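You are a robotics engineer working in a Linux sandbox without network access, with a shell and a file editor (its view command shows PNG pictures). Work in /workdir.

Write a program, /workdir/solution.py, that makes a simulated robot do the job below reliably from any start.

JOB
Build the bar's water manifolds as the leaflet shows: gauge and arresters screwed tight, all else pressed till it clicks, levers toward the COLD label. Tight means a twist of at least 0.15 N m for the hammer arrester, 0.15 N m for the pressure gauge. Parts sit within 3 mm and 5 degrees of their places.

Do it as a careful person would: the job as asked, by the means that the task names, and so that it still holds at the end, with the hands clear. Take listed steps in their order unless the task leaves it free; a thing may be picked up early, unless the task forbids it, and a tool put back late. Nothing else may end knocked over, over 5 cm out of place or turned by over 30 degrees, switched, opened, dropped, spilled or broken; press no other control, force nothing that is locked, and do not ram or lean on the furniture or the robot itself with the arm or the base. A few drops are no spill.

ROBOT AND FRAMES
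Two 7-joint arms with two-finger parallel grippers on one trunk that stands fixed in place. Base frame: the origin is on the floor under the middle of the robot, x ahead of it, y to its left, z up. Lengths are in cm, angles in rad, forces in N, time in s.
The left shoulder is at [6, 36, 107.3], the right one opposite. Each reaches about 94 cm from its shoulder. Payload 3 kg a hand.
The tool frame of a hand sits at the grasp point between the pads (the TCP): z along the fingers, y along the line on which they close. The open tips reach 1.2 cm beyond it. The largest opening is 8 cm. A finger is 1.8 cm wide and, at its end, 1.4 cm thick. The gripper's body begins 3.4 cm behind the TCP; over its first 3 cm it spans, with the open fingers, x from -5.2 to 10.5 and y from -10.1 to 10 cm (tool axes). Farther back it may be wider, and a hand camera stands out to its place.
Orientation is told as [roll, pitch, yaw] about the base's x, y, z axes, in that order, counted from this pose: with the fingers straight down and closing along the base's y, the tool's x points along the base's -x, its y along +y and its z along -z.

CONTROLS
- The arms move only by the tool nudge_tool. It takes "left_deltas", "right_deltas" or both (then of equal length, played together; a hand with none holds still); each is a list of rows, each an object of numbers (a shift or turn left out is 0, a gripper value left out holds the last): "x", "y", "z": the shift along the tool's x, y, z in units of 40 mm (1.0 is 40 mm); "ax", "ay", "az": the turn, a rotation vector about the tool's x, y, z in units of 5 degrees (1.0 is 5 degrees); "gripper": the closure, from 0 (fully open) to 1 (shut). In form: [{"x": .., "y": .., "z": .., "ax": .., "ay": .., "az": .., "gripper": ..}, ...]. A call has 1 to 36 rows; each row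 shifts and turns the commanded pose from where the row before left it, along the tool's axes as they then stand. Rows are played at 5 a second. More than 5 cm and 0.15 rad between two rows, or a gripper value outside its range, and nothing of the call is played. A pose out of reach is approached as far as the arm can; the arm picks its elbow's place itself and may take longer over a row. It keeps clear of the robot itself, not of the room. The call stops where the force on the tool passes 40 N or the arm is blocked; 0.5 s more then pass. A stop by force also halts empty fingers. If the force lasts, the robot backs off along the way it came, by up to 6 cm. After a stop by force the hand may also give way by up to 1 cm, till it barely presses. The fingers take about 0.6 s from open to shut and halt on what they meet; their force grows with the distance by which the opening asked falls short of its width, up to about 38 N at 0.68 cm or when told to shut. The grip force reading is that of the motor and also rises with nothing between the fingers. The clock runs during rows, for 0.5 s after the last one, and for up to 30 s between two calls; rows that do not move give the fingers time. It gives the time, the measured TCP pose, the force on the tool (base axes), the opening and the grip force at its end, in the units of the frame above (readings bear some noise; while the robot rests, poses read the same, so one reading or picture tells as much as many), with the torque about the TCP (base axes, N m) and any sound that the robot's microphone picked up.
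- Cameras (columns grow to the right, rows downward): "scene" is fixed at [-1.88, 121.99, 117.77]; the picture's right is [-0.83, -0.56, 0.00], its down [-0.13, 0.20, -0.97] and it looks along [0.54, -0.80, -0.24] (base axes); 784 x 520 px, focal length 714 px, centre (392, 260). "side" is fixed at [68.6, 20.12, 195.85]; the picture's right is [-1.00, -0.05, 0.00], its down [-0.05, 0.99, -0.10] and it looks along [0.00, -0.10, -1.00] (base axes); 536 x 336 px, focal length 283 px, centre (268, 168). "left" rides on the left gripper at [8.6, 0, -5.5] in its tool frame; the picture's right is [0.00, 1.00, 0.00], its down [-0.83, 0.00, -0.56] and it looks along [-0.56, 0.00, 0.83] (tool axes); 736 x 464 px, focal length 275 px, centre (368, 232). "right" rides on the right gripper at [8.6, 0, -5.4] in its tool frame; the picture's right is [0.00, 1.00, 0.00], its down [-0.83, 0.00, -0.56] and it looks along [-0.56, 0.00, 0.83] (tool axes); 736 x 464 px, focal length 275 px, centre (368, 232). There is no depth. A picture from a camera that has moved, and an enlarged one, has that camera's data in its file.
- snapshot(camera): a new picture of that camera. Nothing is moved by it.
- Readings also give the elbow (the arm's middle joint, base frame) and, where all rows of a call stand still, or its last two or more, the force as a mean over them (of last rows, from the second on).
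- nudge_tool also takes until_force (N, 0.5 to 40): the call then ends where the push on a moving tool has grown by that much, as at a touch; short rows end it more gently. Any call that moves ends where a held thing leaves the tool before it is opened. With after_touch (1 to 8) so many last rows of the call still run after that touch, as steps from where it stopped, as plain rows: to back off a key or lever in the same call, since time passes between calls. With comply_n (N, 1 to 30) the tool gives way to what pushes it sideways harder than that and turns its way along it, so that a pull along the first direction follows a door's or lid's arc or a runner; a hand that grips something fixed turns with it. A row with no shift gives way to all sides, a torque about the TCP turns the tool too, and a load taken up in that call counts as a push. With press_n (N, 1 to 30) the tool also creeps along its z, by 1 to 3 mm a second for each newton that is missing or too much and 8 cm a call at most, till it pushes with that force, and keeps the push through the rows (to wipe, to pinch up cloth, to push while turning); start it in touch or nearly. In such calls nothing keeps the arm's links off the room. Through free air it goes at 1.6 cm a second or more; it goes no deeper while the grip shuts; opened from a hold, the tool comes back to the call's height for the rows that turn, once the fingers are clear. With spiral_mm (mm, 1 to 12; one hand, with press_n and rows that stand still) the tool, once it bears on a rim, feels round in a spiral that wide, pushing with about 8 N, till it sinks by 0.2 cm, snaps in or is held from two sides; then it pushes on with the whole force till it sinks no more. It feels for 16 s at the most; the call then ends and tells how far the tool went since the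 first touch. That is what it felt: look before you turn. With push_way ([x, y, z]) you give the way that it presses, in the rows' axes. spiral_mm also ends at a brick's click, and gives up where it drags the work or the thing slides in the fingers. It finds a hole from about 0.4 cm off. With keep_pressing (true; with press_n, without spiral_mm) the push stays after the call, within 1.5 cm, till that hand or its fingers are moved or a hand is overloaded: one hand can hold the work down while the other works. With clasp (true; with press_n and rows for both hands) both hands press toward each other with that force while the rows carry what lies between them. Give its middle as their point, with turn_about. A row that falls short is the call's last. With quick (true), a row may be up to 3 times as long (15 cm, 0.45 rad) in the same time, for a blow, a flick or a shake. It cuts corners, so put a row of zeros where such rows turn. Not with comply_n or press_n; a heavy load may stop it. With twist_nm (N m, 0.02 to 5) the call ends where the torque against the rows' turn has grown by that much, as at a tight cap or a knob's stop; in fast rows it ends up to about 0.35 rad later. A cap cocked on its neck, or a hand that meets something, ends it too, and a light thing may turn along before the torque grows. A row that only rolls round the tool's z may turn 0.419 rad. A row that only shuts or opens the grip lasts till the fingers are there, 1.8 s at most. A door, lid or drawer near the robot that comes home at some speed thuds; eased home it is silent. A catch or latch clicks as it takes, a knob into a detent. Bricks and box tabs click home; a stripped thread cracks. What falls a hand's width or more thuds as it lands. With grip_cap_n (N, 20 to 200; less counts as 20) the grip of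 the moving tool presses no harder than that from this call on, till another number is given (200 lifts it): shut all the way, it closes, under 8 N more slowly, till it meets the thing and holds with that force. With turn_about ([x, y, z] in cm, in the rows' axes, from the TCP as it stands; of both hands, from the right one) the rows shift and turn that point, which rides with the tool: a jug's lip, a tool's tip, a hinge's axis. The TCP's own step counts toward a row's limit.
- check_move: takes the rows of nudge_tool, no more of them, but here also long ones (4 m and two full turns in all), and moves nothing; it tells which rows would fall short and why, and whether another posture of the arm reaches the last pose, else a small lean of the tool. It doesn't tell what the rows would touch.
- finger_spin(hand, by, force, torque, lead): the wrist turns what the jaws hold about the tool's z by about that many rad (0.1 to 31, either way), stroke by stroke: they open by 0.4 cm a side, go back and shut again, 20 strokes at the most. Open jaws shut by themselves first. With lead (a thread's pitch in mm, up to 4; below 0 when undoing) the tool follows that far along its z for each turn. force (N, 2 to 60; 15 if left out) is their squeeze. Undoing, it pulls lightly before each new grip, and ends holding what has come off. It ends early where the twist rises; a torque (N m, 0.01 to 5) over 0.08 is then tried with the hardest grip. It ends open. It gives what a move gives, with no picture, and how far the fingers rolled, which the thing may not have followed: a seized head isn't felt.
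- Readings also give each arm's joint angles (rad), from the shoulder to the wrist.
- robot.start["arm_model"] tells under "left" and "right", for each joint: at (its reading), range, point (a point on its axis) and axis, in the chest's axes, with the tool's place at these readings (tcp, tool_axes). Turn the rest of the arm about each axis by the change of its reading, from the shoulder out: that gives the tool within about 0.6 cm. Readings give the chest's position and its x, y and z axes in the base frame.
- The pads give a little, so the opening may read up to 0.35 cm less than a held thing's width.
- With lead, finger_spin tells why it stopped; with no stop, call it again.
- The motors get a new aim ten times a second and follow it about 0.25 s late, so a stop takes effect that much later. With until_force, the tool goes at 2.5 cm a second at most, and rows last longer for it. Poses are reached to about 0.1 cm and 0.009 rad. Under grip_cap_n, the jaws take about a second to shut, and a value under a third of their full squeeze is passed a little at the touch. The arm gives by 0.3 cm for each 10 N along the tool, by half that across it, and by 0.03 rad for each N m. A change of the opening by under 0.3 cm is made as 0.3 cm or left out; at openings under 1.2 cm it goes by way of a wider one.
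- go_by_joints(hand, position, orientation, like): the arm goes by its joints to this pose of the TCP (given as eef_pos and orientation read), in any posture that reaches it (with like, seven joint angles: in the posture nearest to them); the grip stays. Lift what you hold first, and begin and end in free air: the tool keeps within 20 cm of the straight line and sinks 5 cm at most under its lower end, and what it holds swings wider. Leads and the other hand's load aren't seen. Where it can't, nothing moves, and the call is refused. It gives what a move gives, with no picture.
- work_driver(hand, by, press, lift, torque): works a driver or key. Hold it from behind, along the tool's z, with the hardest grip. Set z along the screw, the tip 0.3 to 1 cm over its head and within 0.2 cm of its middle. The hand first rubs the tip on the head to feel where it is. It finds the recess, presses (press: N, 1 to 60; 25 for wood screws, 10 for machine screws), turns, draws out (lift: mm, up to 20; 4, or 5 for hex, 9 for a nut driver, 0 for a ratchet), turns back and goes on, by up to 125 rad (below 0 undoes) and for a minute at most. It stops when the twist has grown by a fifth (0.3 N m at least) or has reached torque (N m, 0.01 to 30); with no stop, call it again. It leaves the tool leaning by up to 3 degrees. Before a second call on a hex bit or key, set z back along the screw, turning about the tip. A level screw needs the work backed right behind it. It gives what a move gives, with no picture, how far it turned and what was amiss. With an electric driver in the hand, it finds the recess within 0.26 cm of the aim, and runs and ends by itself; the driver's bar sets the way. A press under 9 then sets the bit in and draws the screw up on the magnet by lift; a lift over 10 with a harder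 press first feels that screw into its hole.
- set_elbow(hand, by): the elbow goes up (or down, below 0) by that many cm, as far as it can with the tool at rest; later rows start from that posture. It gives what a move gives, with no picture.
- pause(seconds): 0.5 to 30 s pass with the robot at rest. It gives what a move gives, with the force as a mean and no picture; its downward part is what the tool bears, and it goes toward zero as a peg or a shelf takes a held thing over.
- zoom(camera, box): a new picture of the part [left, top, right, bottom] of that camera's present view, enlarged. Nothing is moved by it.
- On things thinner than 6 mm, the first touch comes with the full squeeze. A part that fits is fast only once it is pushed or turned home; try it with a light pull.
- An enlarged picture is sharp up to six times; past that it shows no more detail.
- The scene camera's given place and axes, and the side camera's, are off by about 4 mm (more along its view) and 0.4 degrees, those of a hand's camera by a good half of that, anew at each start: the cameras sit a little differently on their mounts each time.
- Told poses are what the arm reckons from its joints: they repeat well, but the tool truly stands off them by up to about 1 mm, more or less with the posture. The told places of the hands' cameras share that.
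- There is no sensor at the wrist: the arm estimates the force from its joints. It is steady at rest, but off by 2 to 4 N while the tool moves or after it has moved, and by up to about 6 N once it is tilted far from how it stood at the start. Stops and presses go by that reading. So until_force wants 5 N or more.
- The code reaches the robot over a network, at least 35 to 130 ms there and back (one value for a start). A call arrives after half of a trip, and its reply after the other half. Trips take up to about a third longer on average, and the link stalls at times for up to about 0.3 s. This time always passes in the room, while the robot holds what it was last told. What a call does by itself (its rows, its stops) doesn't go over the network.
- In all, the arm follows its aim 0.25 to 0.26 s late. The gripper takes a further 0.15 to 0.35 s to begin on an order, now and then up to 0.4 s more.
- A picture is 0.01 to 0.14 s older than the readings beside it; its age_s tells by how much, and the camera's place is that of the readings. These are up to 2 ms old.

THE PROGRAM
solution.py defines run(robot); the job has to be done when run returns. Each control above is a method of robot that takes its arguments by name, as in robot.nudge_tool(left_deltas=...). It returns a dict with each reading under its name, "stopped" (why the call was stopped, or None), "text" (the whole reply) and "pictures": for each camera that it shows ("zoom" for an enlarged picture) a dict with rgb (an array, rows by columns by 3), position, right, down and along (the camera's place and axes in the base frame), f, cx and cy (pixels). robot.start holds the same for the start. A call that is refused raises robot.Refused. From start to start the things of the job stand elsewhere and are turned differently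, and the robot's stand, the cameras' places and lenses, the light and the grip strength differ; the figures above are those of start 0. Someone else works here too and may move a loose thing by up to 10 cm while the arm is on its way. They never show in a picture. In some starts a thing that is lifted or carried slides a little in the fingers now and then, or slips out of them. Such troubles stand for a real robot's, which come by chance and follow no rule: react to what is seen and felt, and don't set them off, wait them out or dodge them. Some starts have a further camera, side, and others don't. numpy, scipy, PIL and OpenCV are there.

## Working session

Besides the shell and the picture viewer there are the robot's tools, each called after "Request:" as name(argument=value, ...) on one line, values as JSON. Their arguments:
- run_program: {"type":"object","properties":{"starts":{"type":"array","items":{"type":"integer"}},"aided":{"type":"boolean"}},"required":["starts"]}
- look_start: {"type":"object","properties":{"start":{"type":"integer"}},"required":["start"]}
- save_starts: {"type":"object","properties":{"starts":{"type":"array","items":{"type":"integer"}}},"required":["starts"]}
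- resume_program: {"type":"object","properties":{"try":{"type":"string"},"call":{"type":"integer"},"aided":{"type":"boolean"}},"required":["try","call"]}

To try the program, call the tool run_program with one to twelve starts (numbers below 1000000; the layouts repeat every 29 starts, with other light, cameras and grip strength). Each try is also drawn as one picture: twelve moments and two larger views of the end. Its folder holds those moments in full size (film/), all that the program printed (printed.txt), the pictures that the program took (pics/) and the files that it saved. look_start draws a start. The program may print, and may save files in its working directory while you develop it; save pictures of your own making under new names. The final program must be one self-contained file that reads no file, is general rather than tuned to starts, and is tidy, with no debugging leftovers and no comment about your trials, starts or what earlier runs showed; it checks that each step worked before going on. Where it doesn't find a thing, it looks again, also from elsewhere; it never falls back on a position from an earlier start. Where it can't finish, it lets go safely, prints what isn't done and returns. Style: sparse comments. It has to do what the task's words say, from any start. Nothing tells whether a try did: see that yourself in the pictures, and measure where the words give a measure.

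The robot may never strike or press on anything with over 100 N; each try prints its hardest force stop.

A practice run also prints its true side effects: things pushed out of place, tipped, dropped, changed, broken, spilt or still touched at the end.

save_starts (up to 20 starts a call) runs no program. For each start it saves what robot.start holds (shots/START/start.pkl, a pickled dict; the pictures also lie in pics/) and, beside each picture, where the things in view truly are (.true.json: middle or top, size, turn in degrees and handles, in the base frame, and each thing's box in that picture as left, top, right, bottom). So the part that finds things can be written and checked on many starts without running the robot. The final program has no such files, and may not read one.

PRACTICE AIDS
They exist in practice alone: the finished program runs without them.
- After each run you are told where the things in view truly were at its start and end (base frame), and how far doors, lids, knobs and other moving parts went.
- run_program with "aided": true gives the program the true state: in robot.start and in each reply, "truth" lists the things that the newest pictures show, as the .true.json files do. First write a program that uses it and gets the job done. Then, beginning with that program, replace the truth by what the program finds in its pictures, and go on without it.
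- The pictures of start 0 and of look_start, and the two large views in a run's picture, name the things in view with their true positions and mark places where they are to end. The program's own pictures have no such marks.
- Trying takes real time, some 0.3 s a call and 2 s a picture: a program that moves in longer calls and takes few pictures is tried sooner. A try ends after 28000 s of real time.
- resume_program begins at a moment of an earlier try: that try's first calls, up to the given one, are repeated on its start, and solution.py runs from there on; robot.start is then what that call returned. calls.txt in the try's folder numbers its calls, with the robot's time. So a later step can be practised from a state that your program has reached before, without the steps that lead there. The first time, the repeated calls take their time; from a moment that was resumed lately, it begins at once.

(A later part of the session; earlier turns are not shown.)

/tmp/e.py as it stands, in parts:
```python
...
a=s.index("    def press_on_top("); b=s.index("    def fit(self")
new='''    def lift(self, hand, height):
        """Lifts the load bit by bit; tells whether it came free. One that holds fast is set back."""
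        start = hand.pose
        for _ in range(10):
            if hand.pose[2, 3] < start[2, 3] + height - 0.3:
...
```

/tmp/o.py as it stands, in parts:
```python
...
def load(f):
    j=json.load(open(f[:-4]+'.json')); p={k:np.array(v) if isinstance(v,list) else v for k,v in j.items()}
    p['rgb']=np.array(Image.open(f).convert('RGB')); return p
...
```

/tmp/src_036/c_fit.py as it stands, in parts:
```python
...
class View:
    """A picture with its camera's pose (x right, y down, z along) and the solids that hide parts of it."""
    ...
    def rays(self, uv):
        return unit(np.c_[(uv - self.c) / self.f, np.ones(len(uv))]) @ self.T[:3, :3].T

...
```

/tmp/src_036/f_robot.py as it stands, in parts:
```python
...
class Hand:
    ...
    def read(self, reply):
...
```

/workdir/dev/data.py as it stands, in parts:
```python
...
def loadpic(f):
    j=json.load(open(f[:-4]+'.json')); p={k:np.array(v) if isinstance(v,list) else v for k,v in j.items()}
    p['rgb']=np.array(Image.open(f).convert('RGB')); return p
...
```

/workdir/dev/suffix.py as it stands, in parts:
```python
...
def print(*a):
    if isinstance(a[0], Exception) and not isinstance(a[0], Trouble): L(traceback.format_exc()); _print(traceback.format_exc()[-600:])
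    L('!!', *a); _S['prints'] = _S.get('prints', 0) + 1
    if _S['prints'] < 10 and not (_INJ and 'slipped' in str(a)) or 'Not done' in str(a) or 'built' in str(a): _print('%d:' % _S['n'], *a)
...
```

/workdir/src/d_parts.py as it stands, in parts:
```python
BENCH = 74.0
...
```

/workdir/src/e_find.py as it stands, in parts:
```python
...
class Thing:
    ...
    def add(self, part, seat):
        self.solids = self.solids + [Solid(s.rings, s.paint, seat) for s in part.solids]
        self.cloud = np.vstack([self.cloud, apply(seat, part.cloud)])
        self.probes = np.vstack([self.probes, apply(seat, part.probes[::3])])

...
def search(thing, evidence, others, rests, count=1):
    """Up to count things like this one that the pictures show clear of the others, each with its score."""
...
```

View /tmp/a.png

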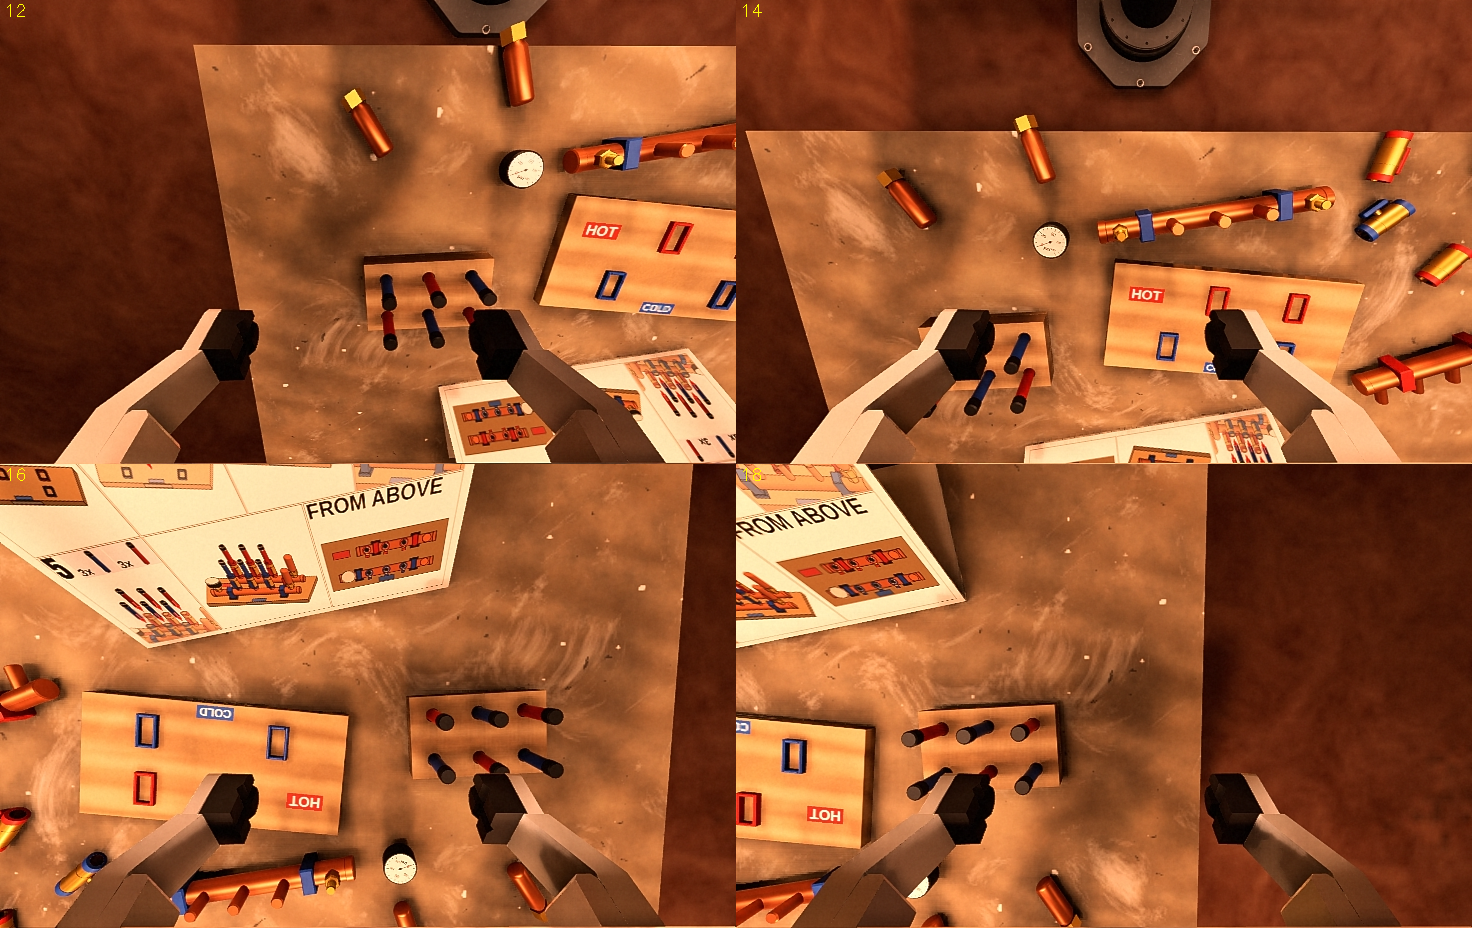

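```bash
cd /workdir && cat dev/lib.py; ls shots | wc -l; ls shots | sort -n | tr '\n' ' '; ls runs | wc -l; du -sh runs shots; df -h . | tail -1; cat > dev/tint.py <<'E'
exec(open('/workdir/dev/data.py').read())
def woodtint(p):
    v=View(p); uv=np.indices(v.size//6).reshape(2,-1).T*6; r=v.rays(uv); e=v.T[:3,3]
    P=e+r*((BENCH-e[2])/np.minimum(r[:,2:],-0.01))
    ok=(P[:,0]>57)&(P[:,0]<85)&(np.abs(P[:,1])<50)
    if ok.sum()<300: return None
    t=v.tint[uv[ok,1],uv[ok,0]]
    return np.median(t,0)
if __name__=='__main__':
    rows=[]
    for d in sorted(glob.glob('/workdir/runs/0*'))+sorted(glob.glob('/workdir/shots/*')):
        s=int(re.search(r'(\d+)$',d)[1])
        if s in [r[0] for r in rows]: continue
        for h in 'left','right':
            f=glob.glob(d+f'/pics/000_{h}.png')
            if f:
                t=woodtint(loadpic(f[0]))
                if t is not None: rows.append((s,h,t))
    A=np.array([r[2] for r in rows]); print(len(A),A.mean(0),A.std(0),A.min(0),A.max(0))
    for k in range(3):
        o=np.argsort(A[:,k]); print([(rows[i][0],rows[i][1][0],A[i].round(2).tolist()) for i in np.r_[o[:4],o[-5:]]])
E
sed -i '1a import re' dev/tint.py; python dev/tint.py
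```

```text
import sys,glob,os,pickle,json,time
for _f in sorted(glob.glob('/workdir/src/*.py')):
    exec(compile(open(_f).read(),_f,'exec'))
from PIL import Image
np.set_printoptions(precision=2,suppress=True,linewidth=170)
def tl(p,yaw=0,pitch=0,roll=0): return pose(p,rot(Z*yaw*DEG)@rot(Y*pitch*DEG)@rot(X*roll*DEG)@DOWN)
_AM=pickle.load(open('/workdir/shots/0/start.pkl','rb'))['arm_model']
def fk(h,q):
    m=_AM[h]; T=np.eye(4); pts=[]
    for i in range(7):
        p=np.array(m['point'][i]); a=unit(np.array(m['axis'][i]))
        pts.append(apply(T,p)+[0,0,107.3])
        T=T@pose(p)@turn(a*(q[i]-m['at'][i]))@pose(-p)
    return pose([0,0,107.3])@T@pose(m['tcp'],np.array(m['tool_axes']).T),np.array(pts)
29
0 1 2 3 4 5 6 7 8 9 10 11 12 13 14 15 16 17 18 19 20 21 22 23 24 25 26 27 28 117
4.1G	runs
160M	shots
/dev/vda        252G  5.9G   76G   8% /
140 [0.2  0.33 5.17] [0.05 0.06 0.13] [0.1  0.2  4.83] [0.52 0.58 5.46]
[(26, 'l', [0.10000000149011612, 0.2199999988079071, 5.079999923706055]), (30, 'r', [0.10999999940395355, 0.28999999165534973, 4.900000095367432]), (9, 'r', [0.10999999940395355, 0.2800000011920929, 5.360000133514404]), (17, 'l', [0.11999999731779099, 0.2800000011920929, 5.25]), (10, 'l', [0.2800000011920929, 0.4000000059604645, 5.159999847412109]), (18, 'l', [0.28999999165534973, 0.4099999964237213, 5.059999942779541]), (21, 'l', [0.28999999165534973, 0.4099999964237213, 5.110000133514404]), (22, 'l', [0.28999999165534973, 0.41999998688697815, 5.289999961853027]), (68, 'r', [0.5199999809265137, 0.5799999833106995, 5.28000020980835])]
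[(58, 'l', [0.11999999731779099, 0.20000000298023224, 5.460000038146973]), (13, 'r', [0.1599999964237213, 0.20000000298023224, 5.090000152587891]), (13, 'l', [0.15000000596046448, 0.20000000298023224, 5.260000228881836]), (58, 'r', [0.12999999523162842, 0.20999999344348907, 5.239999771118164]), (22, 'l', [0.28999999165534973, 0.41999998688697815, 5.289999961853027]), (43, 'r', [0.25999999046325684, 0.41999998688697815, 4.989999771118164]), (35, 'l', [0.23000000417232513, 0.4300000071525574, 5.389999866485596]), (32, 'l', [0.25999999046325684, 0.4399999976158142, 5.159999847412109]), (68, 'r', [0.5199999809265137, 0.5799999833106995, 5.28000020980835])]
[(8, 'l', [0.1899999976158142, 0.3199999928474426, 4.829999923706055]), (26, 'r', [0.17000000178813934, 0.2800000011920929, 4.869999885559082]), (45, 'l', [0.1899999976158142, 0.30000001192092896, 4.880000114440918]), (30, 'r', [0.10999999940395355, 0.28999999165534973, 4.900000095367432]), (46, 'l', [0.17000000178813934, 0.3100000023841858, 5.389999866485596]), (35, 'l', [0.23000000417232513, 0.4300000071525574, 5.389999866485596]), (49, 'r', [0.14000000059604645, 0.25, 5.420000076293945]), (14, 'r', [0.15000000596046448, 0.2800000011920929, 5.420000076293945]), (58, 'l', [0.11999999731779099, 0.20000000298023224, 5.460000038146973])]
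```

Request:
save_starts(starts=[200,201,202,203,204,205,206,207,208,209,210,211,212,213,214,215,216,217,218,219])

```text
shots/200: start.pkl, pics/000_scene.true.json, pics/000_right.true.json, pics/000_left.true.json, pics/000_side.true.json
shots/201: start.pkl, pics/000_scene.true.json, pics/000_right.true.json, pics/000_left.true.json, pics/000_side.true.json
shots/202: start.pkl, pics/000_scene.true.json, pics/000_right.true.json, pics/000_left.true.json, pics/000_side.true.json
shots/203: start.pkl, pics/000_scene.true.json, pics/000_right.true.json, pics/000_left.true.json, pics/000_side.true.json
shots/204: start.pkl, pics/000_scene.true.json, pics/000_right.true.json, pics/000_left.true.json, pics/000_side.true.json
shots/205: start.pkl, pics/000_scene.true.json, pics/000_right.true.json, pics/000_left.true.json, pics/000_side.true.json
shots/206: start.pkl, pics/000_scene.true.json, pics/000_right.true.json, pics/000_left.true.json, pics/000_side.true.json
shots/207: start.pkl, pics/000_scene.true.json, pics/000_right.true.json, pics/000_left.true.json, pics/000_side.true.json
shots/208: start.pkl, pics/000_scene.true.json, pics/000_right.true.json, pics/000_left.true.json, pics/000_side.true.json
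shots/209: start.pkl, pics/000_scene.true.json, pics/000_right.true.json, pics/000_left.true.json, pics/000_side.true.json
shots/210: start.pkl, pics/000_scene.true.json, pics/000_right.true.json, pics/000_left.true.json, pics/000_side.true.json
shots/211: start.pkl, pics/000_scene.true.json, pics/000_right.true.json, pics/000_left.true.json, pics/000_side.true.json
shots/212: start.pkl, pics/000_scene.true.json, pics/000_right.true.json, pics/000_left.true.json, pics/000_side.true.json
shots/213: start.pkl, pics/000_scene.true.json, pics/000_right.true.json, pics/000_left.true.json, pics/000_side.true.json
shots/214: start.pkl, pics/000_scene.true.json, pics/000_right.true.json, pics/000_left.true.json, pics/000_side.true.json
shots/215: start.pkl, pics/000_scene.true.json, pics/000_right.true.json, pics/000_left.true.json, pics/000_side.true.json
shots/216: start.pkl, pics/000_scene.true.json, pics/000_right.true.json, pics/000_left.true.json, pics/000_side.true.json
shots/217: start.pkl, pics/000_scene.true.json, pics/000_right.true.json, pics/000_left.true.json, pics/000_side.true.json
shots/218: start.pkl, pics/000_scene.true.json, pics/000_right.true.json, pics/000_left.true.json, pics/000_side.true.json
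shots/219: start.pkl, pics/000_scene.true.json, pics/000_right.true.json, pics/000_left.true.json, pics/000_side.true.json
```

Request:
save_starts(starts=[220,221,222,223,224,225,226,227,228,229,230,231,232,233,234,235,236,237,238,239])

```text
shots/220: start.pkl, pics/000_scene.true.json, pics/000_right.true.json, pics/000_left.true.json, pics/000_side.true.json
shots/221: start.pkl, pics/000_scene.true.json, pics/000_right.true.json, pics/000_left.true.json, pics/000_side.true.json
shots/222: start.pkl, pics/000_scene.true.json, pics/000_right.true.json, pics/000_left.true.json, pics/000_side.true.json
shots/223: start.pkl, pics/000_scene.true.json, pics/000_right.true.json, pics/000_left.true.json, pics/000_side.true.json
shots/224: start.pkl, pics/000_scene.true.json, pics/000_right.true.json, pics/000_left.true.json, pics/000_side.true.json
shots/225: start.pkl, pics/000_scene.true.json, pics/000_right.true.json, pics/000_left.true.json, pics/000_side.true.json
shots/226: start.pkl, pics/000_scene.true.json, pics/000_right.true.json, pics/000_left.true.json, pics/000_side.true.json
shots/227: start.pkl, pics/000_scene.true.json, pics/000_right.true.json, pics/000_left.true.json, pics/000_side.true.json
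shots/228: start.pkl, pics/000_scene.true.json, pics/000_right.true.json, pics/000_left.true.json, pics/000_side.true.json
shots/229: start.pkl, pics/000_scene.true.json, pics/000_right.true.json, pics/000_left.true.json, pics/000_side.true.json
shots/230: start.pkl, pics/000_scene.true.json, pics/000_right.true.json, pics/000_left.true.json, pics/000_side.true.json
shots/231: start.pkl, pics/000_scene.true.json, pics/000_right.true.json, pics/000_left.true.json, pics/000_side.true.json
shots/232: start.pkl, pics/000_scene.true.json, pics/000_right.true.json, pics/000_left.true.json, pics/000_side.true.json
shots/233: start.pkl, pics/000_scene.true.json, pics/000_right.true.json, pics/000_left.true.json, pics/000_side.true.json
shots/234: start.pkl, pics/000_scene.true.json, pics/000_right.true.json, pics/000_left.true.json, pics/000_side.true.json
shots/235: start.pkl, pics/000_scene.true.json, pics/000_right.true.json, pics/000_left.true.json, pics/000_side.true.json
shots/236: start.pkl, pics/000_scene.true.json, pics/000_right.true.json, pics/000_left.true.json, pics/000_side.true.json
shots/237: start.pkl, pics/000_scene.true.json, pics/000_right.true.json, pics/000_left.true.json, pics/000_side.true.json
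shots/238: start.pkl, pics/000_scene.true.json, pics/000_right.true.json, pics/000_left.true.json, pics/000_side.true.json
shots/239: start.pkl, pics/000_scene.true.json, pics/000_right.true.json, pics/000_left.true.json, pics/000_side.true.json
```

Request:
save_starts(starts=[240,241,242,243,244,245,246,247,248,249,250,251,252,253,254,255,256,257,258,259])

```text
shots/240: start.pkl, pics/000_scene.true.json, pics/000_right.true.json, pics/000_left.true.json, pics/000_side.true.json
shots/241: start.pkl, pics/000_scene.true.json, pics/000_right.true.json, pics/000_left.true.json, pics/000_side.true.json
shots/242: start.pkl, pics/000_scene.true.json, pics/000_right.true.json, pics/000_left.true.json, pics/000_side.true.json
shots/243: start.pkl, pics/000_scene.true.json, pics/000_right.true.json, pics/000_left.true.json, pics/000_side.true.json
shots/244: start.pkl, pics/000_scene.true.json, pics/000_right.true.json, pics/000_left.true.json, pics/000_side.true.json
shots/245: start.pkl, pics/000_scene.true.json, pics/000_right.true.json, pics/000_left.true.json, pics/000_side.true.json
shots/246: start.pkl, pics/000_scene.true.json, pics/000_right.true.json, pics/000_left.true.json, pics/000_side.true.json
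shots/247: start.pkl, pics/000_scene.true.json, pics/000_right.true.json, pics/000_left.true.json, pics/000_side.true.json
shots/248: start.pkl, pics/000_scene.true.json, pics/000_right.true.json, pics/000_left.true.json, pics/000_side.true.json
shots/249: start.pkl, pics/000_scene.true.json, pics/000_right.true.json, pics/000_left.true.json, pics/000_side.true.json
shots/250: start.pkl, pics/000_scene.true.json, pics/000_right.true.json, pics/000_left.true.json, pics/000_side.true.json
shots/251: start.pkl, pics/000_scene.true.json, pics/000_right.true.json, pics/000_left.true.json, pics/000_side.true.json
shots/252: start.pkl, pics/000_scene.true.json, pics/000_right.true.json, pics/000_left.true.json, pics/000_side.true.json
shots/253: start.pkl, pics/000_scene.true.json, pics/000_right.true.json, pics/000_left.true.json, pics/000_side.true.json
shots/254: start.pkl, pics/000_scene.true.json, pics/000_right.true.json, pics/000_left.true.json, pics/000_side.true.json
shots/255: start.pkl, pics/000_scene.true.json, pics/000_right.true.json, pics/000_left.true.json, pics/000_side.true.json
shots/256: start.pkl, pics/000_scene.true.json, pics/000_right.true.json, pics/000_left.true.json, pics/000_side.true.json
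shots/257: start.pkl, pics/000_scene.true.json, pics/000_right.true.json, pics/000_left.true.json, pics/000_side.true.json
shots/258: start.pkl, pics/000_scene.true.json, pics/000_right.true.json, pics/000_left.true.json, pics/000_side.true.json
shots/259: start.pkl, pics/000_scene.true.json, pics/000_right.true.json, pics/000_left.true.json, pics/000_side.true.json
```

Request:
save_starts(starts=[260,261,262,263,264,265,266,267,268,269,270,271,272,273,274,275,276,277,278,279])

```text
shots/260: start.pkl, pics/000_scene.true.json, pics/000_right.true.json, pics/000_left.true.json, pics/000_side.true.json
shots/261: start.pkl, pics/000_scene.true.json, pics/000_right.true.json, pics/000_left.true.json, pics/000_side.true.json
shots/262: start.pkl, pics/000_scene.true.json, pics/000_right.true.json, pics/000_left.true.json, pics/000_side.true.json
shots/263: start.pkl, pics/000_scene.true.json, pics/000_right.true.json, pics/000_left.true.json, pics/000_side.true.json
shots/264: start.pkl, pics/000_scene.true.json, pics/000_right.true.json, pics/000_left.true.json, pics/000_side.true.json
shots/265: start.pkl, pics/000_scene.true.json, pics/000_right.true.json, pics/000_left.true.json, pics/000_side.true.json
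shots/266: start.pkl, pics/000_scene.true.json, pics/000_right.true.json, pics/000_left.true.json, pics/000_side.true.json
shots/267: start.pkl, pics/000_scene.true.json, pics/000_right.true.json, pics/000_left.true.json, pics/000_side.true.json
shots/268: start.pkl, pics/000_scene.true.json, pics/000_right.true.json, pics/000_left.true.json, pics/000_side.true.json
shots/269: start.pkl, pics/000_scene.true.json, pics/000_right.true.json, pics/000_left.true.json, pics/000_side.true.json
shots/270: start.pkl, pics/000_scene.true.json, pics/000_right.true.json, pics/000_left.true.json, pics/000_side.true.json
shots/271: start.pkl, pics/000_scene.true.json, pics/000_right.true.json, pics/000_left.true.json, pics/000_side.true.json
shots/272: start.pkl, pics/000_scene.true.json, pics/000_right.true.json, pics/000_left.true.json, pics/000_side.true.json
shots/273: start.pkl, pics/000_scene.true.json, pics/000_right.true.json, pics/000_left.true.json, pics/000_side.true.json
shots/274: start.pkl, pics/000_scene.true.json, pics/000_right.true.json, pics/000_left.true.json, pics/000_side.true.json
shots/275: start.pkl, pics/000_scene.true.json, pics/000_right.true.json, pics/000_left.true.json, pics/000_side.true.json
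shots/276: start.pkl, pics/000_scene.true.json, pics/000_right.true.json, pics/000_left.true.json, pics/000_side.true.json
shots/277: start.pkl, pics/000_scene.true.json, pics/000_right.true.json, pics/000_left.true.json, pics/000_side.true.json
shots/278: start.pkl, pics/000_scene.true.json, pics/000_right.true.json, pics/000_left.true.json, pics/000_side.true.json
shots/279: start.pkl, pics/000_scene.true.json, pics/000_right.true.json, pics/000_left.true.json, pics/000_side.true.json
```

Request:
save_starts(starts=[280,281,282,283,284,285,286,287,288,289,290,291,292,293,294,295,296,297,298,299])

```text
shots/280: start.pkl, pics/000_scene.true.json, pics/000_right.true.json, pics/000_left.true.json, pics/000_side.true.json
shots/281: start.pkl, pics/000_scene.true.json, pics/000_right.true.json, pics/000_left.true.json, pics/000_side.true.json
shots/282: start.pkl, pics/000_scene.true.json, pics/000_right.true.json, pics/000_left.true.json, pics/000_side.true.json
shots/283: start.pkl, pics/000_scene.true.json, pics/000_right.true.json, pics/000_left.true.json, pics/000_side.true.json
shots/284: start.pkl, pics/000_scene.true.json, pics/000_right.true.json, pics/000_left.true.json, pics/000_side.true.json
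shots/285: start.pkl, pics/000_scene.true.json, pics/000_right.true.json, pics/000_left.true.json, pics/000_side.true.json
shots/286: start.pkl, pics/000_scene.true.json, pics/000_right.true.json, pics/000_left.true.json, pics/000_side.true.json
shots/287: start.pkl, pics/000_scene.true.json, pics/000_right.true.json, pics/000_left.true.json, pics/000_side.true.json
shots/288: start.pkl, pics/000_scene.true.json, pics/000_right.true.json, pics/000_left.true.json, pics/000_side.true.json
shots/289: start.pkl, pics/000_scene.true.json, pics/000_right.true.json, pics/000_left.true.json, pics/000_side.true.json
shots/290: start.pkl, pics/000_scene.true.json, pics/000_right.true.json, pics/000_left.true.json, pics/000_side.true.json
shots/291: start.pkl, pics/000_scene.true.json, pics/000_right.true.json, pics/000_left.true.json, pics/000_side.true.json
shots/292: start.pkl, pics/000_scene.true.json, pics/000_right.true.json, pics/000_left.true.json, pics/000_side.true.json
shots/293: start.pkl, pics/000_scene.true.json, pics/000_right.true.json, pics/000_left.true.json, pics/000_side.true.json
shots/294: start.pkl, pics/000_scene.true.json, pics/000_right.true.json, pics/000_left.true.json, pics/000_side.true.json
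shots/295: start.pkl, pics/000_scene.true.json, pics/000_right.true.json, pics/000_left.true.json, pics/000_side.true.json
shots/296: start.pkl, pics/000_scene.true.json, pics/000_right.true.json, pics/000_left.true.json, pics/000_side.true.json
shots/297: start.pkl, pics/000_scene.true.json, pics/000_right.true.json, pics/000_left.true.json, pics/000_side.true.json
shots/298: start.pkl, pics/000_scene.true.json, pics/000_right.true.json, pics/000_left.true.json, pics/000_side.true.json
shots/299: start.pkl, pics/000_scene.true.json, pics/000_right.true.json, pics/000_left.true.json, pics/000_side.true.json
```

```bash
cd /workdir && cat > dev/tint2.py <<'E'
import sys; sys.argv=['x']; __name__='x'
exec(open('/workdir/dev/tint.py').read())
rows=[]; seen=set()
for d in sorted(glob.glob('/workdir/runs/0*'))+sorted(glob.glob('/workdir/shots/*')):
    s=int(re.search(r'(\d+)$',d)[1])
    if s in seen: continue
    for h in 'left','right':
        f=glob.glob(d+f'/pics/000_{h}.png')
        if f:
            seen.add(s); p=loadpic(f[0]); t=woodtint(p)
            g=p['rgb'].astype(np.float32).mean(2)
            noise=np.median(np.abs(g-cv2.medianBlur(g,3))[g>60]) ; lap=np.percentile(np.abs(cv2.Laplacian(cv2.GaussianBlur(g,(0,0),.7),cv2.CV_32F)),99.5)
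            if t is not None: rows.append((s,h,np.r_[t,np.abs(g-cv2.GaussianBlur(g,(0,0),1))[g>60].mean(),lap,(p['rgb'].max(2)>250).mean(),p['f']].astype(float),f[0]))
pickle.dump(rows,open('/tmp/tints.pkl','wb'))
A=np.array([r[2] for r in rows]); print(len(A),'\n',A.mean(0),'\n',A.std(0),'\n',A.min(0),'\n',A.max(0))
for k in range(6):
    o=np.argsort(A[:,k]); print(k,' '.join('%d%s:%.2f'%(rows[i][0],rows[i][1][0],A[i,k]) for i in np.r_[o[:7],o[-9:]]))
E
python dev/tint2.py
```

```text
340 
 [  0.2    0.32   5.17   2.88  53.86   0.02 274.8 ] 
 [ 0.04  0.05  0.13  0.71 14.88  0.03  0.  ] 
 [  0.1    0.2    4.8    1.38  25.44   0.   274.8 ] 
 [  0.52   0.58   5.46   5.02  86.17   0.18 274.8 ]
0 26l:0.10 205l:0.10 30r:0.11 9r:0.11 231l:0.11 17l:0.12 251l:0.12 18l:0.29 21l:0.29 254l:0.29 22l:0.29 233l:0.30 254r:0.30 216r:0.31 286r:0.37 68r:0.52
1 281l:0.20 58l:0.20 13r:0.20 13l:0.20 58r:0.21 265l:0.21 281r:0.21 43r:0.42 238r:0.43 35l:0.43 216r:0.43 220l:0.44 32l:0.44 238l:0.45 286r:0.48 68r:0.58
2 203l:4.80 8l:4.83 281r:4.85 26r:4.87 295r:4.88 45l:4.88 30r:4.90 291r:5.40 247l:5.40 291l:5.41 235l:5.41 211r:5.41 49r:5.42 14r:5.42 210r:5.43 58l:5.46
3 63l:1.38 209l:1.43 251r:1.45 37r:1.52 24l:1.52 293l:1.53 268l:1.55 49l:4.21 294l:4.22 210l:4.32 261l:4.36 296r:4.45 232l:4.51 230r:4.63 40r:4.78 281l:5.02
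4 203l:25.44 21r:26.63 207r:26.99 66l:27.45 26l:27.92 201r:28.36 37r:28.46 3l:82.42 289l:82.62 282r:83.48 213l:83.63 281r:83.64 202l:84.48 296r:85.33 230r:86.04 19r:86.17
5 8l:0.00 53r:0.00 45l:0.00 270r:0.00 222l:0.00 209l:0.00 207r:0.00 249l:0.10 14r:0.10 211r:0.11 226l:0.11 58l:0.11 235l:0.12 230r:0.12 35l:0.14 68r:0.18
```

```bash
cd /workdir && python - <<'E'
import pickle,numpy as np,cv2
from PIL import Image
rows={(r[0],r[1][0]):r for r in pickle.load(open('/tmp/tints.pkl','rb'))}
ims=[]
for k in [(68,'r'),(68,'l'),(286,'r'),(286,'l'),(216,'r'),(216,'l'),(26,'l'),(203,'l'),(281,'l')]:
    im=cv2.resize(np.array(Image.open(rows[k][3]).convert('RGB')),None,fx=.6,fy=.6,interpolation=cv2.INTER_AREA)
    cv2.putText(im,'%d%s %s'%(*k,rows[k][2][:3].round(2)),(4,16),0,.5,(255,255,0),1); ims.append(im)
Image.fromarray(np.vstack([np.hstack(ims[i:i+3]) for i in (0,3,6)])).save('/tmp/a.png')
E
python - <<'E'
import sys; sys.argv=['x']; __name__='x'
exec(open('/workdir/dev/tint.py').read())
for run in '036_start68','036_start58':
  print(run,[(f[-9:-4],woodtint(loadpic(f)).round(2).tolist()) for f in sorted(glob.glob(f'/workdir/runs/{run}/pics/*t.png'))[:0]])
  for f in sorted(glob.glob(f'/workdir/runs/{run}/pics/*t.png'))[:34]:
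    t=woodtint(loadpic(f))
    if t is not None: print(f[-13:-4].strip('/'),t,end='; ')
E
```

```text
036_start68 []
000_left [0.23 0.42 5.03]; 000_right [0.52 0.58 5.28]; 003_left [0.23 0.42 4.9 ]; 006_left [0.23 0.42 4.99]; 009_left [0.23 0.41 5.01]; 011_left [0.23 0.42 4.95]; 015_right [0.52 0.58 5.25]; 017_right [0.51 0.56 5.31]; 020_right [0.51 0.57 5.28]; 022_right [0.51 0.56 5.27]; 025_right [0.5  0.57 5.43]; 027_right [0.54 0.63 5.35]; 030_right [0.52 0.58 5.34]; 034_left [0.24 0.47 4.97]; 036_left [0.24 0.44 4.95]; 039_left [0.25 0.46 5.04]; 042_left [0.25 0.44 4.91]; 044_left [0.23 0.41 4.89]; 054_left [0.31 0.54 5.02]; 065_left [0.26 0.43 4.81]; 074_left [0.29 0.45 4.52]; 081_left [0.27 0.44 4.48]; 089_left [0.23 0.4  4.94]; 096_left [0.25 0.42 4.71]; 104_left [0.36 0.54 4.91]; 114_left [0.2  0.38 5.08]; 122_left [0.28 0.42 4.5 ]; 129_left [0.25 0.44 4.97]; 137_left [0.26 0.42 4.98]; 141_right [0.54 0.58 5.02]; 148_right [0.55 0.6  4.84]; 155_right [0.56 0.64 5.03]; 162_right [0.54 0.6  5.11]; 170_right [0.54 0.64 5.27]; 036_start58 []
000_left [0.12 0.2  5.46]; 000_right [0.13 0.21 5.24]; 003_left [0.14 0.21 5.3 ]; 006_left [0.13 0.2  5.36]; 009_left [0.17 0.23 5.23]; 011_left [0.14 0.21 5.38]; 015_right [0.13 0.21 5.16]; 017_right [0.13 0.19 5.11]; 020_right [0.16 0.23 4.98]; 022_right [0.13 0.2  5.1 ]; 025_right [0.13 0.21 5.22]; 028_right [0.16 0.24 5.16]; 032_left [0.15 0.23 5.34]; 035_left [0.16 0.24 5.32]; 037_left [0.19 0.31 5.25]; 040_left [0.14 0.22 5.33]; 048_left [0.16 0.24 5.19]; 065_left [0.18 0.23 5.03]; 072_left [0.14 0.2  5.29]; 081_left [0.16 0.24 5.23]; 092_left [0.16 0.23 5.13]; 101_left [0.19 0.24 4.78]; 108_left [0.18 0.24 4.99]; 116_left [0.13 0.19 5.35]; 123_left [0.18 0.23 5.09]; 131_left [0.5  0.42 4.97]; 141_left [0.18 0.25 5.07]; 149_left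 [0.17 0.24 5.01]; 155_left [0.16 0.24 5.33]; 163_left [0.18 0.26 5.27]; 167_right [0.15 0.22 4.9 ]; 176_right [0.15 0.22 5.06]; 179_right [0.14 0.21 5.12]; 181_right [0.14 0.22 5.15]; 
```

View /tmp/a.png

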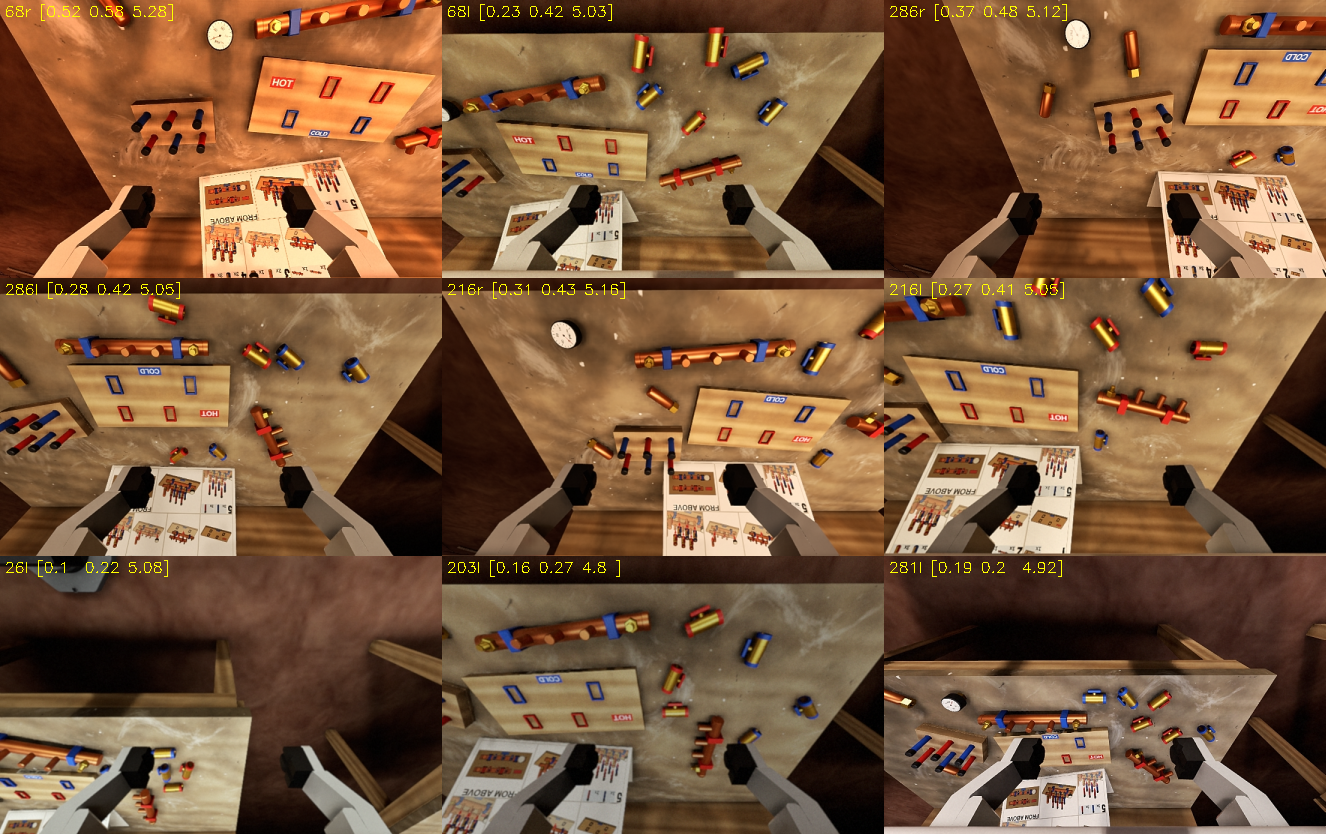

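```bash
cd /workdir && cp -r src /tmp/src_036b && cat dev/suffix.py | head -120; cat dev/t_meas.py | head -50
```

```text
import os, pickle, time, traceback
np.set_printoptions(precision=2, suppress=True, linewidth=200)
_log = open('log.txt', 'w', buffering=1)
_S = {'n': 0, 'clock': 0, 'truth': None, 'pics': 0}
_print = print
def L(*a): _print('%4d %6.1f' % (_S['n'], _S['clock']), *a, file=_log)
def print(*a):
    if isinstance(a[0], Exception) and not isinstance(a[0], Trouble): L(traceback.format_exc()); _print(traceback.format_exc()[-600:])
    L('!!', *a); _S['prints'] = _S.get('prints', 0) + 1
    if _S['prints'] < 10 and not (_INJ and 'slipped' in str(a)) or 'Not done' in str(a) or 'built' in str(a): _print('%d:' % _S['n'], *a)
def _eul(T): return Rotation.from_matrix(T[:3, :3]).as_euler('xyz', degrees=True)
class _Proxy:
    def __init__(s, r): s._r = r; s.start = r.start; s.Refused = r.Refused
    def __getattr__(s, name):
        def f(**k):
            r = _inject(s._r, k) if name == 'nudge_tool' and _S.get('doom') else None
            if r is None: r = getattr(s._r, name)(**k)
            _S['n'] += 1; _S['clock'] = r.get('clock', _S['clock'])
            if 'truth' in r: _S['truth'] = r['truth']
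            if name == 'snapshot': _S['pics'] += 1; L('    pic', _S['pics'], k['camera']); return r
            h = k.get('hand') or ('left' if 'left_deltas' in k else 'right')
            o = {a: (np.round(b, 2).tolist() if a == 'push_way' else b) for a, b in k.items() if 'deltas' not in a and a != 'hand'}
            rows = k.get(h + '_deltas', [])
            L('     ', name[:6], h[0], len(rows), o or '', r[h + '_eef_pos'], 'F', r[h + '_force'], 'w', r[h + '_width'],
              'q', np.array(r[h + '_joint angles']) if len(rows) > 8 else '', 'HEARD ' + str(r['heard']) if 'heard' in r else '',
              {a: r[a] for a in r if a.startswith(('fingers', 'strokes', 'the '))} or '', 'STOP ' + r['stopped'][:150] if r['stopped'] else '')
            return r
        return f
_INJ = eval(open('/workdir/dev/inject.txt').read()) if os.path.exists('/workdir/dev/inject.txt') else {}
def _inject(r, k):
    hand, t = _S['doom']; rows = k.get(hand.name + '_deltas')
    if not hand.load or len(k) > 1: _S['doom'] = None; return
    if not rows: return
    i = int(t / 0.2)
    if i >= len(rows): _S['doom'] = hand, max(0, t - 0.2 * len(rows) - 0.5); return
    _S['doom'] = None; rows = [dict(x) for x in rows[:i + 3]]; rows[i]['gripper'] = max(0, 1 - (hand.girth + 0.9) / 8)
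    r.nudge_tool(**{hand.name + '_deltas': rows + [{'x': 0.0}]}); _S['n'] += 1
    out = dict(r.nudge_tool(**{hand.name + '_deltas': [{'gripper': 1.0}]})); out['stopped'] = 'the held thing left the tool (injected)'
    L('INJECT', hand.load.kind, out[hand.name + '_eef_pos']); return out
def _doom(s, r, c, m):
    rng = _S.setdefault('rng', np.random.default_rng(int(abs(s.board.T[0, 3]) * 1000)))
    if m.goal is not None and m.part.family in _INJ and rng.random() < _INJ[m.part.family] and _S.get('dooms', 0) < _INJ.get('most', 8):
        _S['doom'] = m.hand, rng.uniform(*_INJ.get('time', (0.6, 8))); _S['dooms'] = _S.get('dooms', 0) + 1
def _wrap(cls, name, before=None, after=None):
    old = getattr(cls, name)
    def f(self, *a, **k):
        c = before(self, *a, **k) if before else None
        r = old(self, *a, **k)
        if after: after(self, r, c, *a, **k)
        return r
    setattr(cls, name, f)
def _lean(T): return np.arccos(np.clip(-T[2, 2], -1, 1)) / DEG
def _state(self, step):
    done = {k: [i for i, s in enumerate(SEATS[k]) if not any(s is o for o in v)] for k, v in self.open.items()}
    pickle.dump(dict(things=[(t.kind, t.T, t in self.lost) for t in self.things], done=done, strays=[t in self.strays for t in self.things], area=np.packbits(self.area),
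                     hands=[(h.mount, h.camera, h.shoulder) for h in self.hands]), open('state_%d.pkl' % _S['n'], 'wb'))
    L('ADVANCE', step[0], 'cpu %.0f' % time.process_time())
_wrap(Job, 'advance', _state)
_wrap(Job, 'perform', lambda s, m: L('MOVE', m.hand.name, m.part.kind, m.part.middle(), '->', m.goal[:3, 3], 'lean %.0f>%.0f skew %.0f cost %.1f' % (
    _lean(m.grasp), _lean(m.goal @ inv(m.held)), m.grip.skew / DEG, m.cost)))
_wrap(Job, 'take', None, _doom)
_wrap(Job, 'press_on_top', lambda *a: L('   ON TOP'))
_wrap(Job, 'slide', lambda s, m: L('SLIDE', m.hand.name, m.part.kind, m.part.middle(), 'by', (m.goal - m.part.T)[:2, 3], 'w %.1f lean %.0f' % (m.grip.width, _lean(m.grasp))))
_wrap(Job, 'drag', lambda s, v: L('DRAG', v))
_wrap(Job, 'lower', None, lambda s, r, c, *a: L('   lower: height %.2f' % r))
_wrap(Job, 'enter', None, lambda s, r, c, h, g: L('   entered: height %.2f' % s.height(h, r), 'off', (h.pose @ h.held)[:2, 3] - r[:2, 3]))
_wrap(Job, 'press', None, lambda s, r, c, h, g: L('   pressed', 'snap' in h.heard, 'height %.2f' % s.height(h, g)))
_wrap(Job, 'screw', None, lambda s, r, c, h: L('   screwed', r, 'height %.2f' % ((h.pose @ h.held)[2, 3] - 80.4)))
_settle = settle
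def settle(*a, **k):
    r = _settle(*a, **k); _S.setdefault('scores', []).append(round(float(r[1]), 2)); return r
_fit = fit
def fit(*a, **k):
    r = _fit(*a, **k); _S.setdefault('fits', []).append('%.2fx%d' % r[1:]); return r
def _b(s, *a): _S['scores'] = []
def _lb(s, t, *a): _b(s); return t.T
_wrap(Rig, 'locate', _lb, lambda s, r, c, t, *a: L('   locate', t.kind, _S['scores'], 'LOST' if t in s.lost else 'STRAY' if t in s.strays else '', t.middle(), 'moved', t.T[:3, 3] - c[:3, 3], '%.1f' % (gap(c, t.T)[1] / DEG), _tr(t)))
def _tr(t):
    if not _S['truth']: return ''
    T = _S['truth']['things'] if isinstance(_S['truth'], dict) else _S['truth']
    c = apply(t.T, (surface(t.kind)[0].min(0) + surface(t.kind)[0].max(0)) / 2)
    o = [x for x in T if t.family in x['name'].split()[-1] and 'centre' in x]
    if not o: return 'TRUE none'
    x = min(o, key=lambda x: np.linalg.norm(c - x['centre']))
    return 'TRUE %s tilt %s/%.0f' % (np.array(x['centre']) - c, x.get('tilt'), np.arccos(np.clip(t.T[2, 2], -1, 1)) / DEG)
def _mb(s, h, v):
    _S['fits'] = []; _S.setdefault('meas', []).append(dict(pic=_S['pics'], n=_S['n'], kind=h.load.kind, pose=h.pose, held=h.held, width=h.width, mount=h.mount,
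        things=[(t.kind, t.T) for t in s.things], truth=_S['truth']))
    pickle.dump(_S['meas'], open('meas.pkl', 'wb')); return h.held
def _ma(s, r, c, h, v):
    D = h.held @ inv(c); L('   in hand', ' '.join(_S['fits']), D[:3, 3], rotvec(D[:3, :3]) / DEG, _tr(h.load.at(h.pose @ h.held)))
_wrap(Rig, 'measure', _mb, _ma)
_wrap(Rig, 'find', _b, lambda s, r, c, k, *a: L('   find', k, _S['scores'], [t.middle().round(1).tolist() for t in s.things if t.kind == k]))
def _sa(s, r, c):
    pickle.dump(([(t.kind, t.T) for t in s.things], [h.mount for h in s.hands]), open('found.pkl', 'wb'))
    L('mounts', [(h.mount[:3, 3], rotvec(h.mount[:3, :3]) / DEG) for h in s.hands])
    if os.path.exists('/workdir/dev/survey_only'): raise Trouble('survey only')
_wrap(Rig, 'survey', None, _sa)
_run = run
def run(robot):
    t0 = time.time(); p = _Proxy(robot)
    if 'arm_model' not in robot.start or robot.start.get('clock', 0) > 1:
        f = open('/workdir/dev/resume.txt').read().strip(); st = pickle.load(open(f, 'rb')); _S['n'] = int(f.split('_')[-1][:-4])
        s0 = pickle.load(open('/workdir/shots/0/start.pkl', 'rb'))
        p.start = {**s0, **robot.start, 'pictures': s0['pictures']}
        def survey(self):
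            for h, (m, c, sh) in zip(self.hands, st['hands']): h.mount, h.camera, h.shoulder = m, c, sh
            self.things = [Thing(k, T) for k, T, _ in st['things']]
            self.lost = {t for t, x in zip(self.things, st['things']) if x[2]}
            self.leaflet, self.board, self.rack = (next(t for t in self.things if t.kind == k) for k in ('leaflet', 'board', 'rack'))
            self.area = np.unpackbits(st['area'])[:Ground.SHAPE[0] * Ground.SHAPE[1]].reshape(Ground.SHAPE) > 0
            for k, idx in st['done'].items():
                for i in idx: self.board.add(Thing(k), SEATS[k][i])
                self.open[k] = [s for i, s in enumerate(SEATS[k]) if i not in idx]
        Job.survey = survey
    try:
        _run(p)
        if 'truth' in robot.start:
import sys; _a=sys.argv[1:]; sys.argv=sys.argv[:1]
exec(open('/workdir/dev/ov.py').read().split('if __name__')[0])
_ft=fit_thing; FS=[]
def fit_thing(*a): r=_ft(*a); FS.append('%.2fx%d'%r[1:]); return r
E={}
for d in sorted(sum((glob.glob('/workdir/runs/'+g) for g in _a[1:]),[])):
    run=d.split('/')[-1]
    for m in pickle.load(open(d+'/meas.pkl','rb')):
        if _a[0] not in m['kind'] and _a[0]!='all': continue
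        r,h,v,p,m=record(run,m['n']); FS.clear(); msg=''
        try: r.measure(h,v)
        except Trouble as t: msg=str(t)
        D=h.held@inv(m['held']); k=h.load; T=m['truth']; T=T['things'] if isinstance(T,dict) else T or []
        c=apply(h.pose@h.held,(k.cloud.min(0)+k.cloud.max(0))/2); tr=[x for x in T if k.family in x['name'] and np.linalg.norm(c-x['centre'])<1.5]
        e=(np.array(tr[0]['centre'])-c)@h.pose[:3,:3] if tr else np.full(3,np.nan); E.setdefault(k.family,[]).append([float(FS[0][:4]),*e])
        if msg or np.linalg.norm(D[:3,3])>.35 or gap(D,np.eye(4))[1]>3*DEG or np.linalg.norm(e)>.3: print(run,m['n'],k.kind,*FS,'D',D[:3,3].round(2),(rotvec(D[:3,:3])/DEG).round(1),'err',e.round(2),tr[0]['tilt'] if tr else '',msg)
for k,e in E.items(): e=np.array(e); print(k,len(e),'share %.2f min %.2f'%(e[:,0].mean(),e[:,0].min()),np.nanmean(e[:,1:],0).round(2),np.nanstd(e[:,1:],0).round(2))
```

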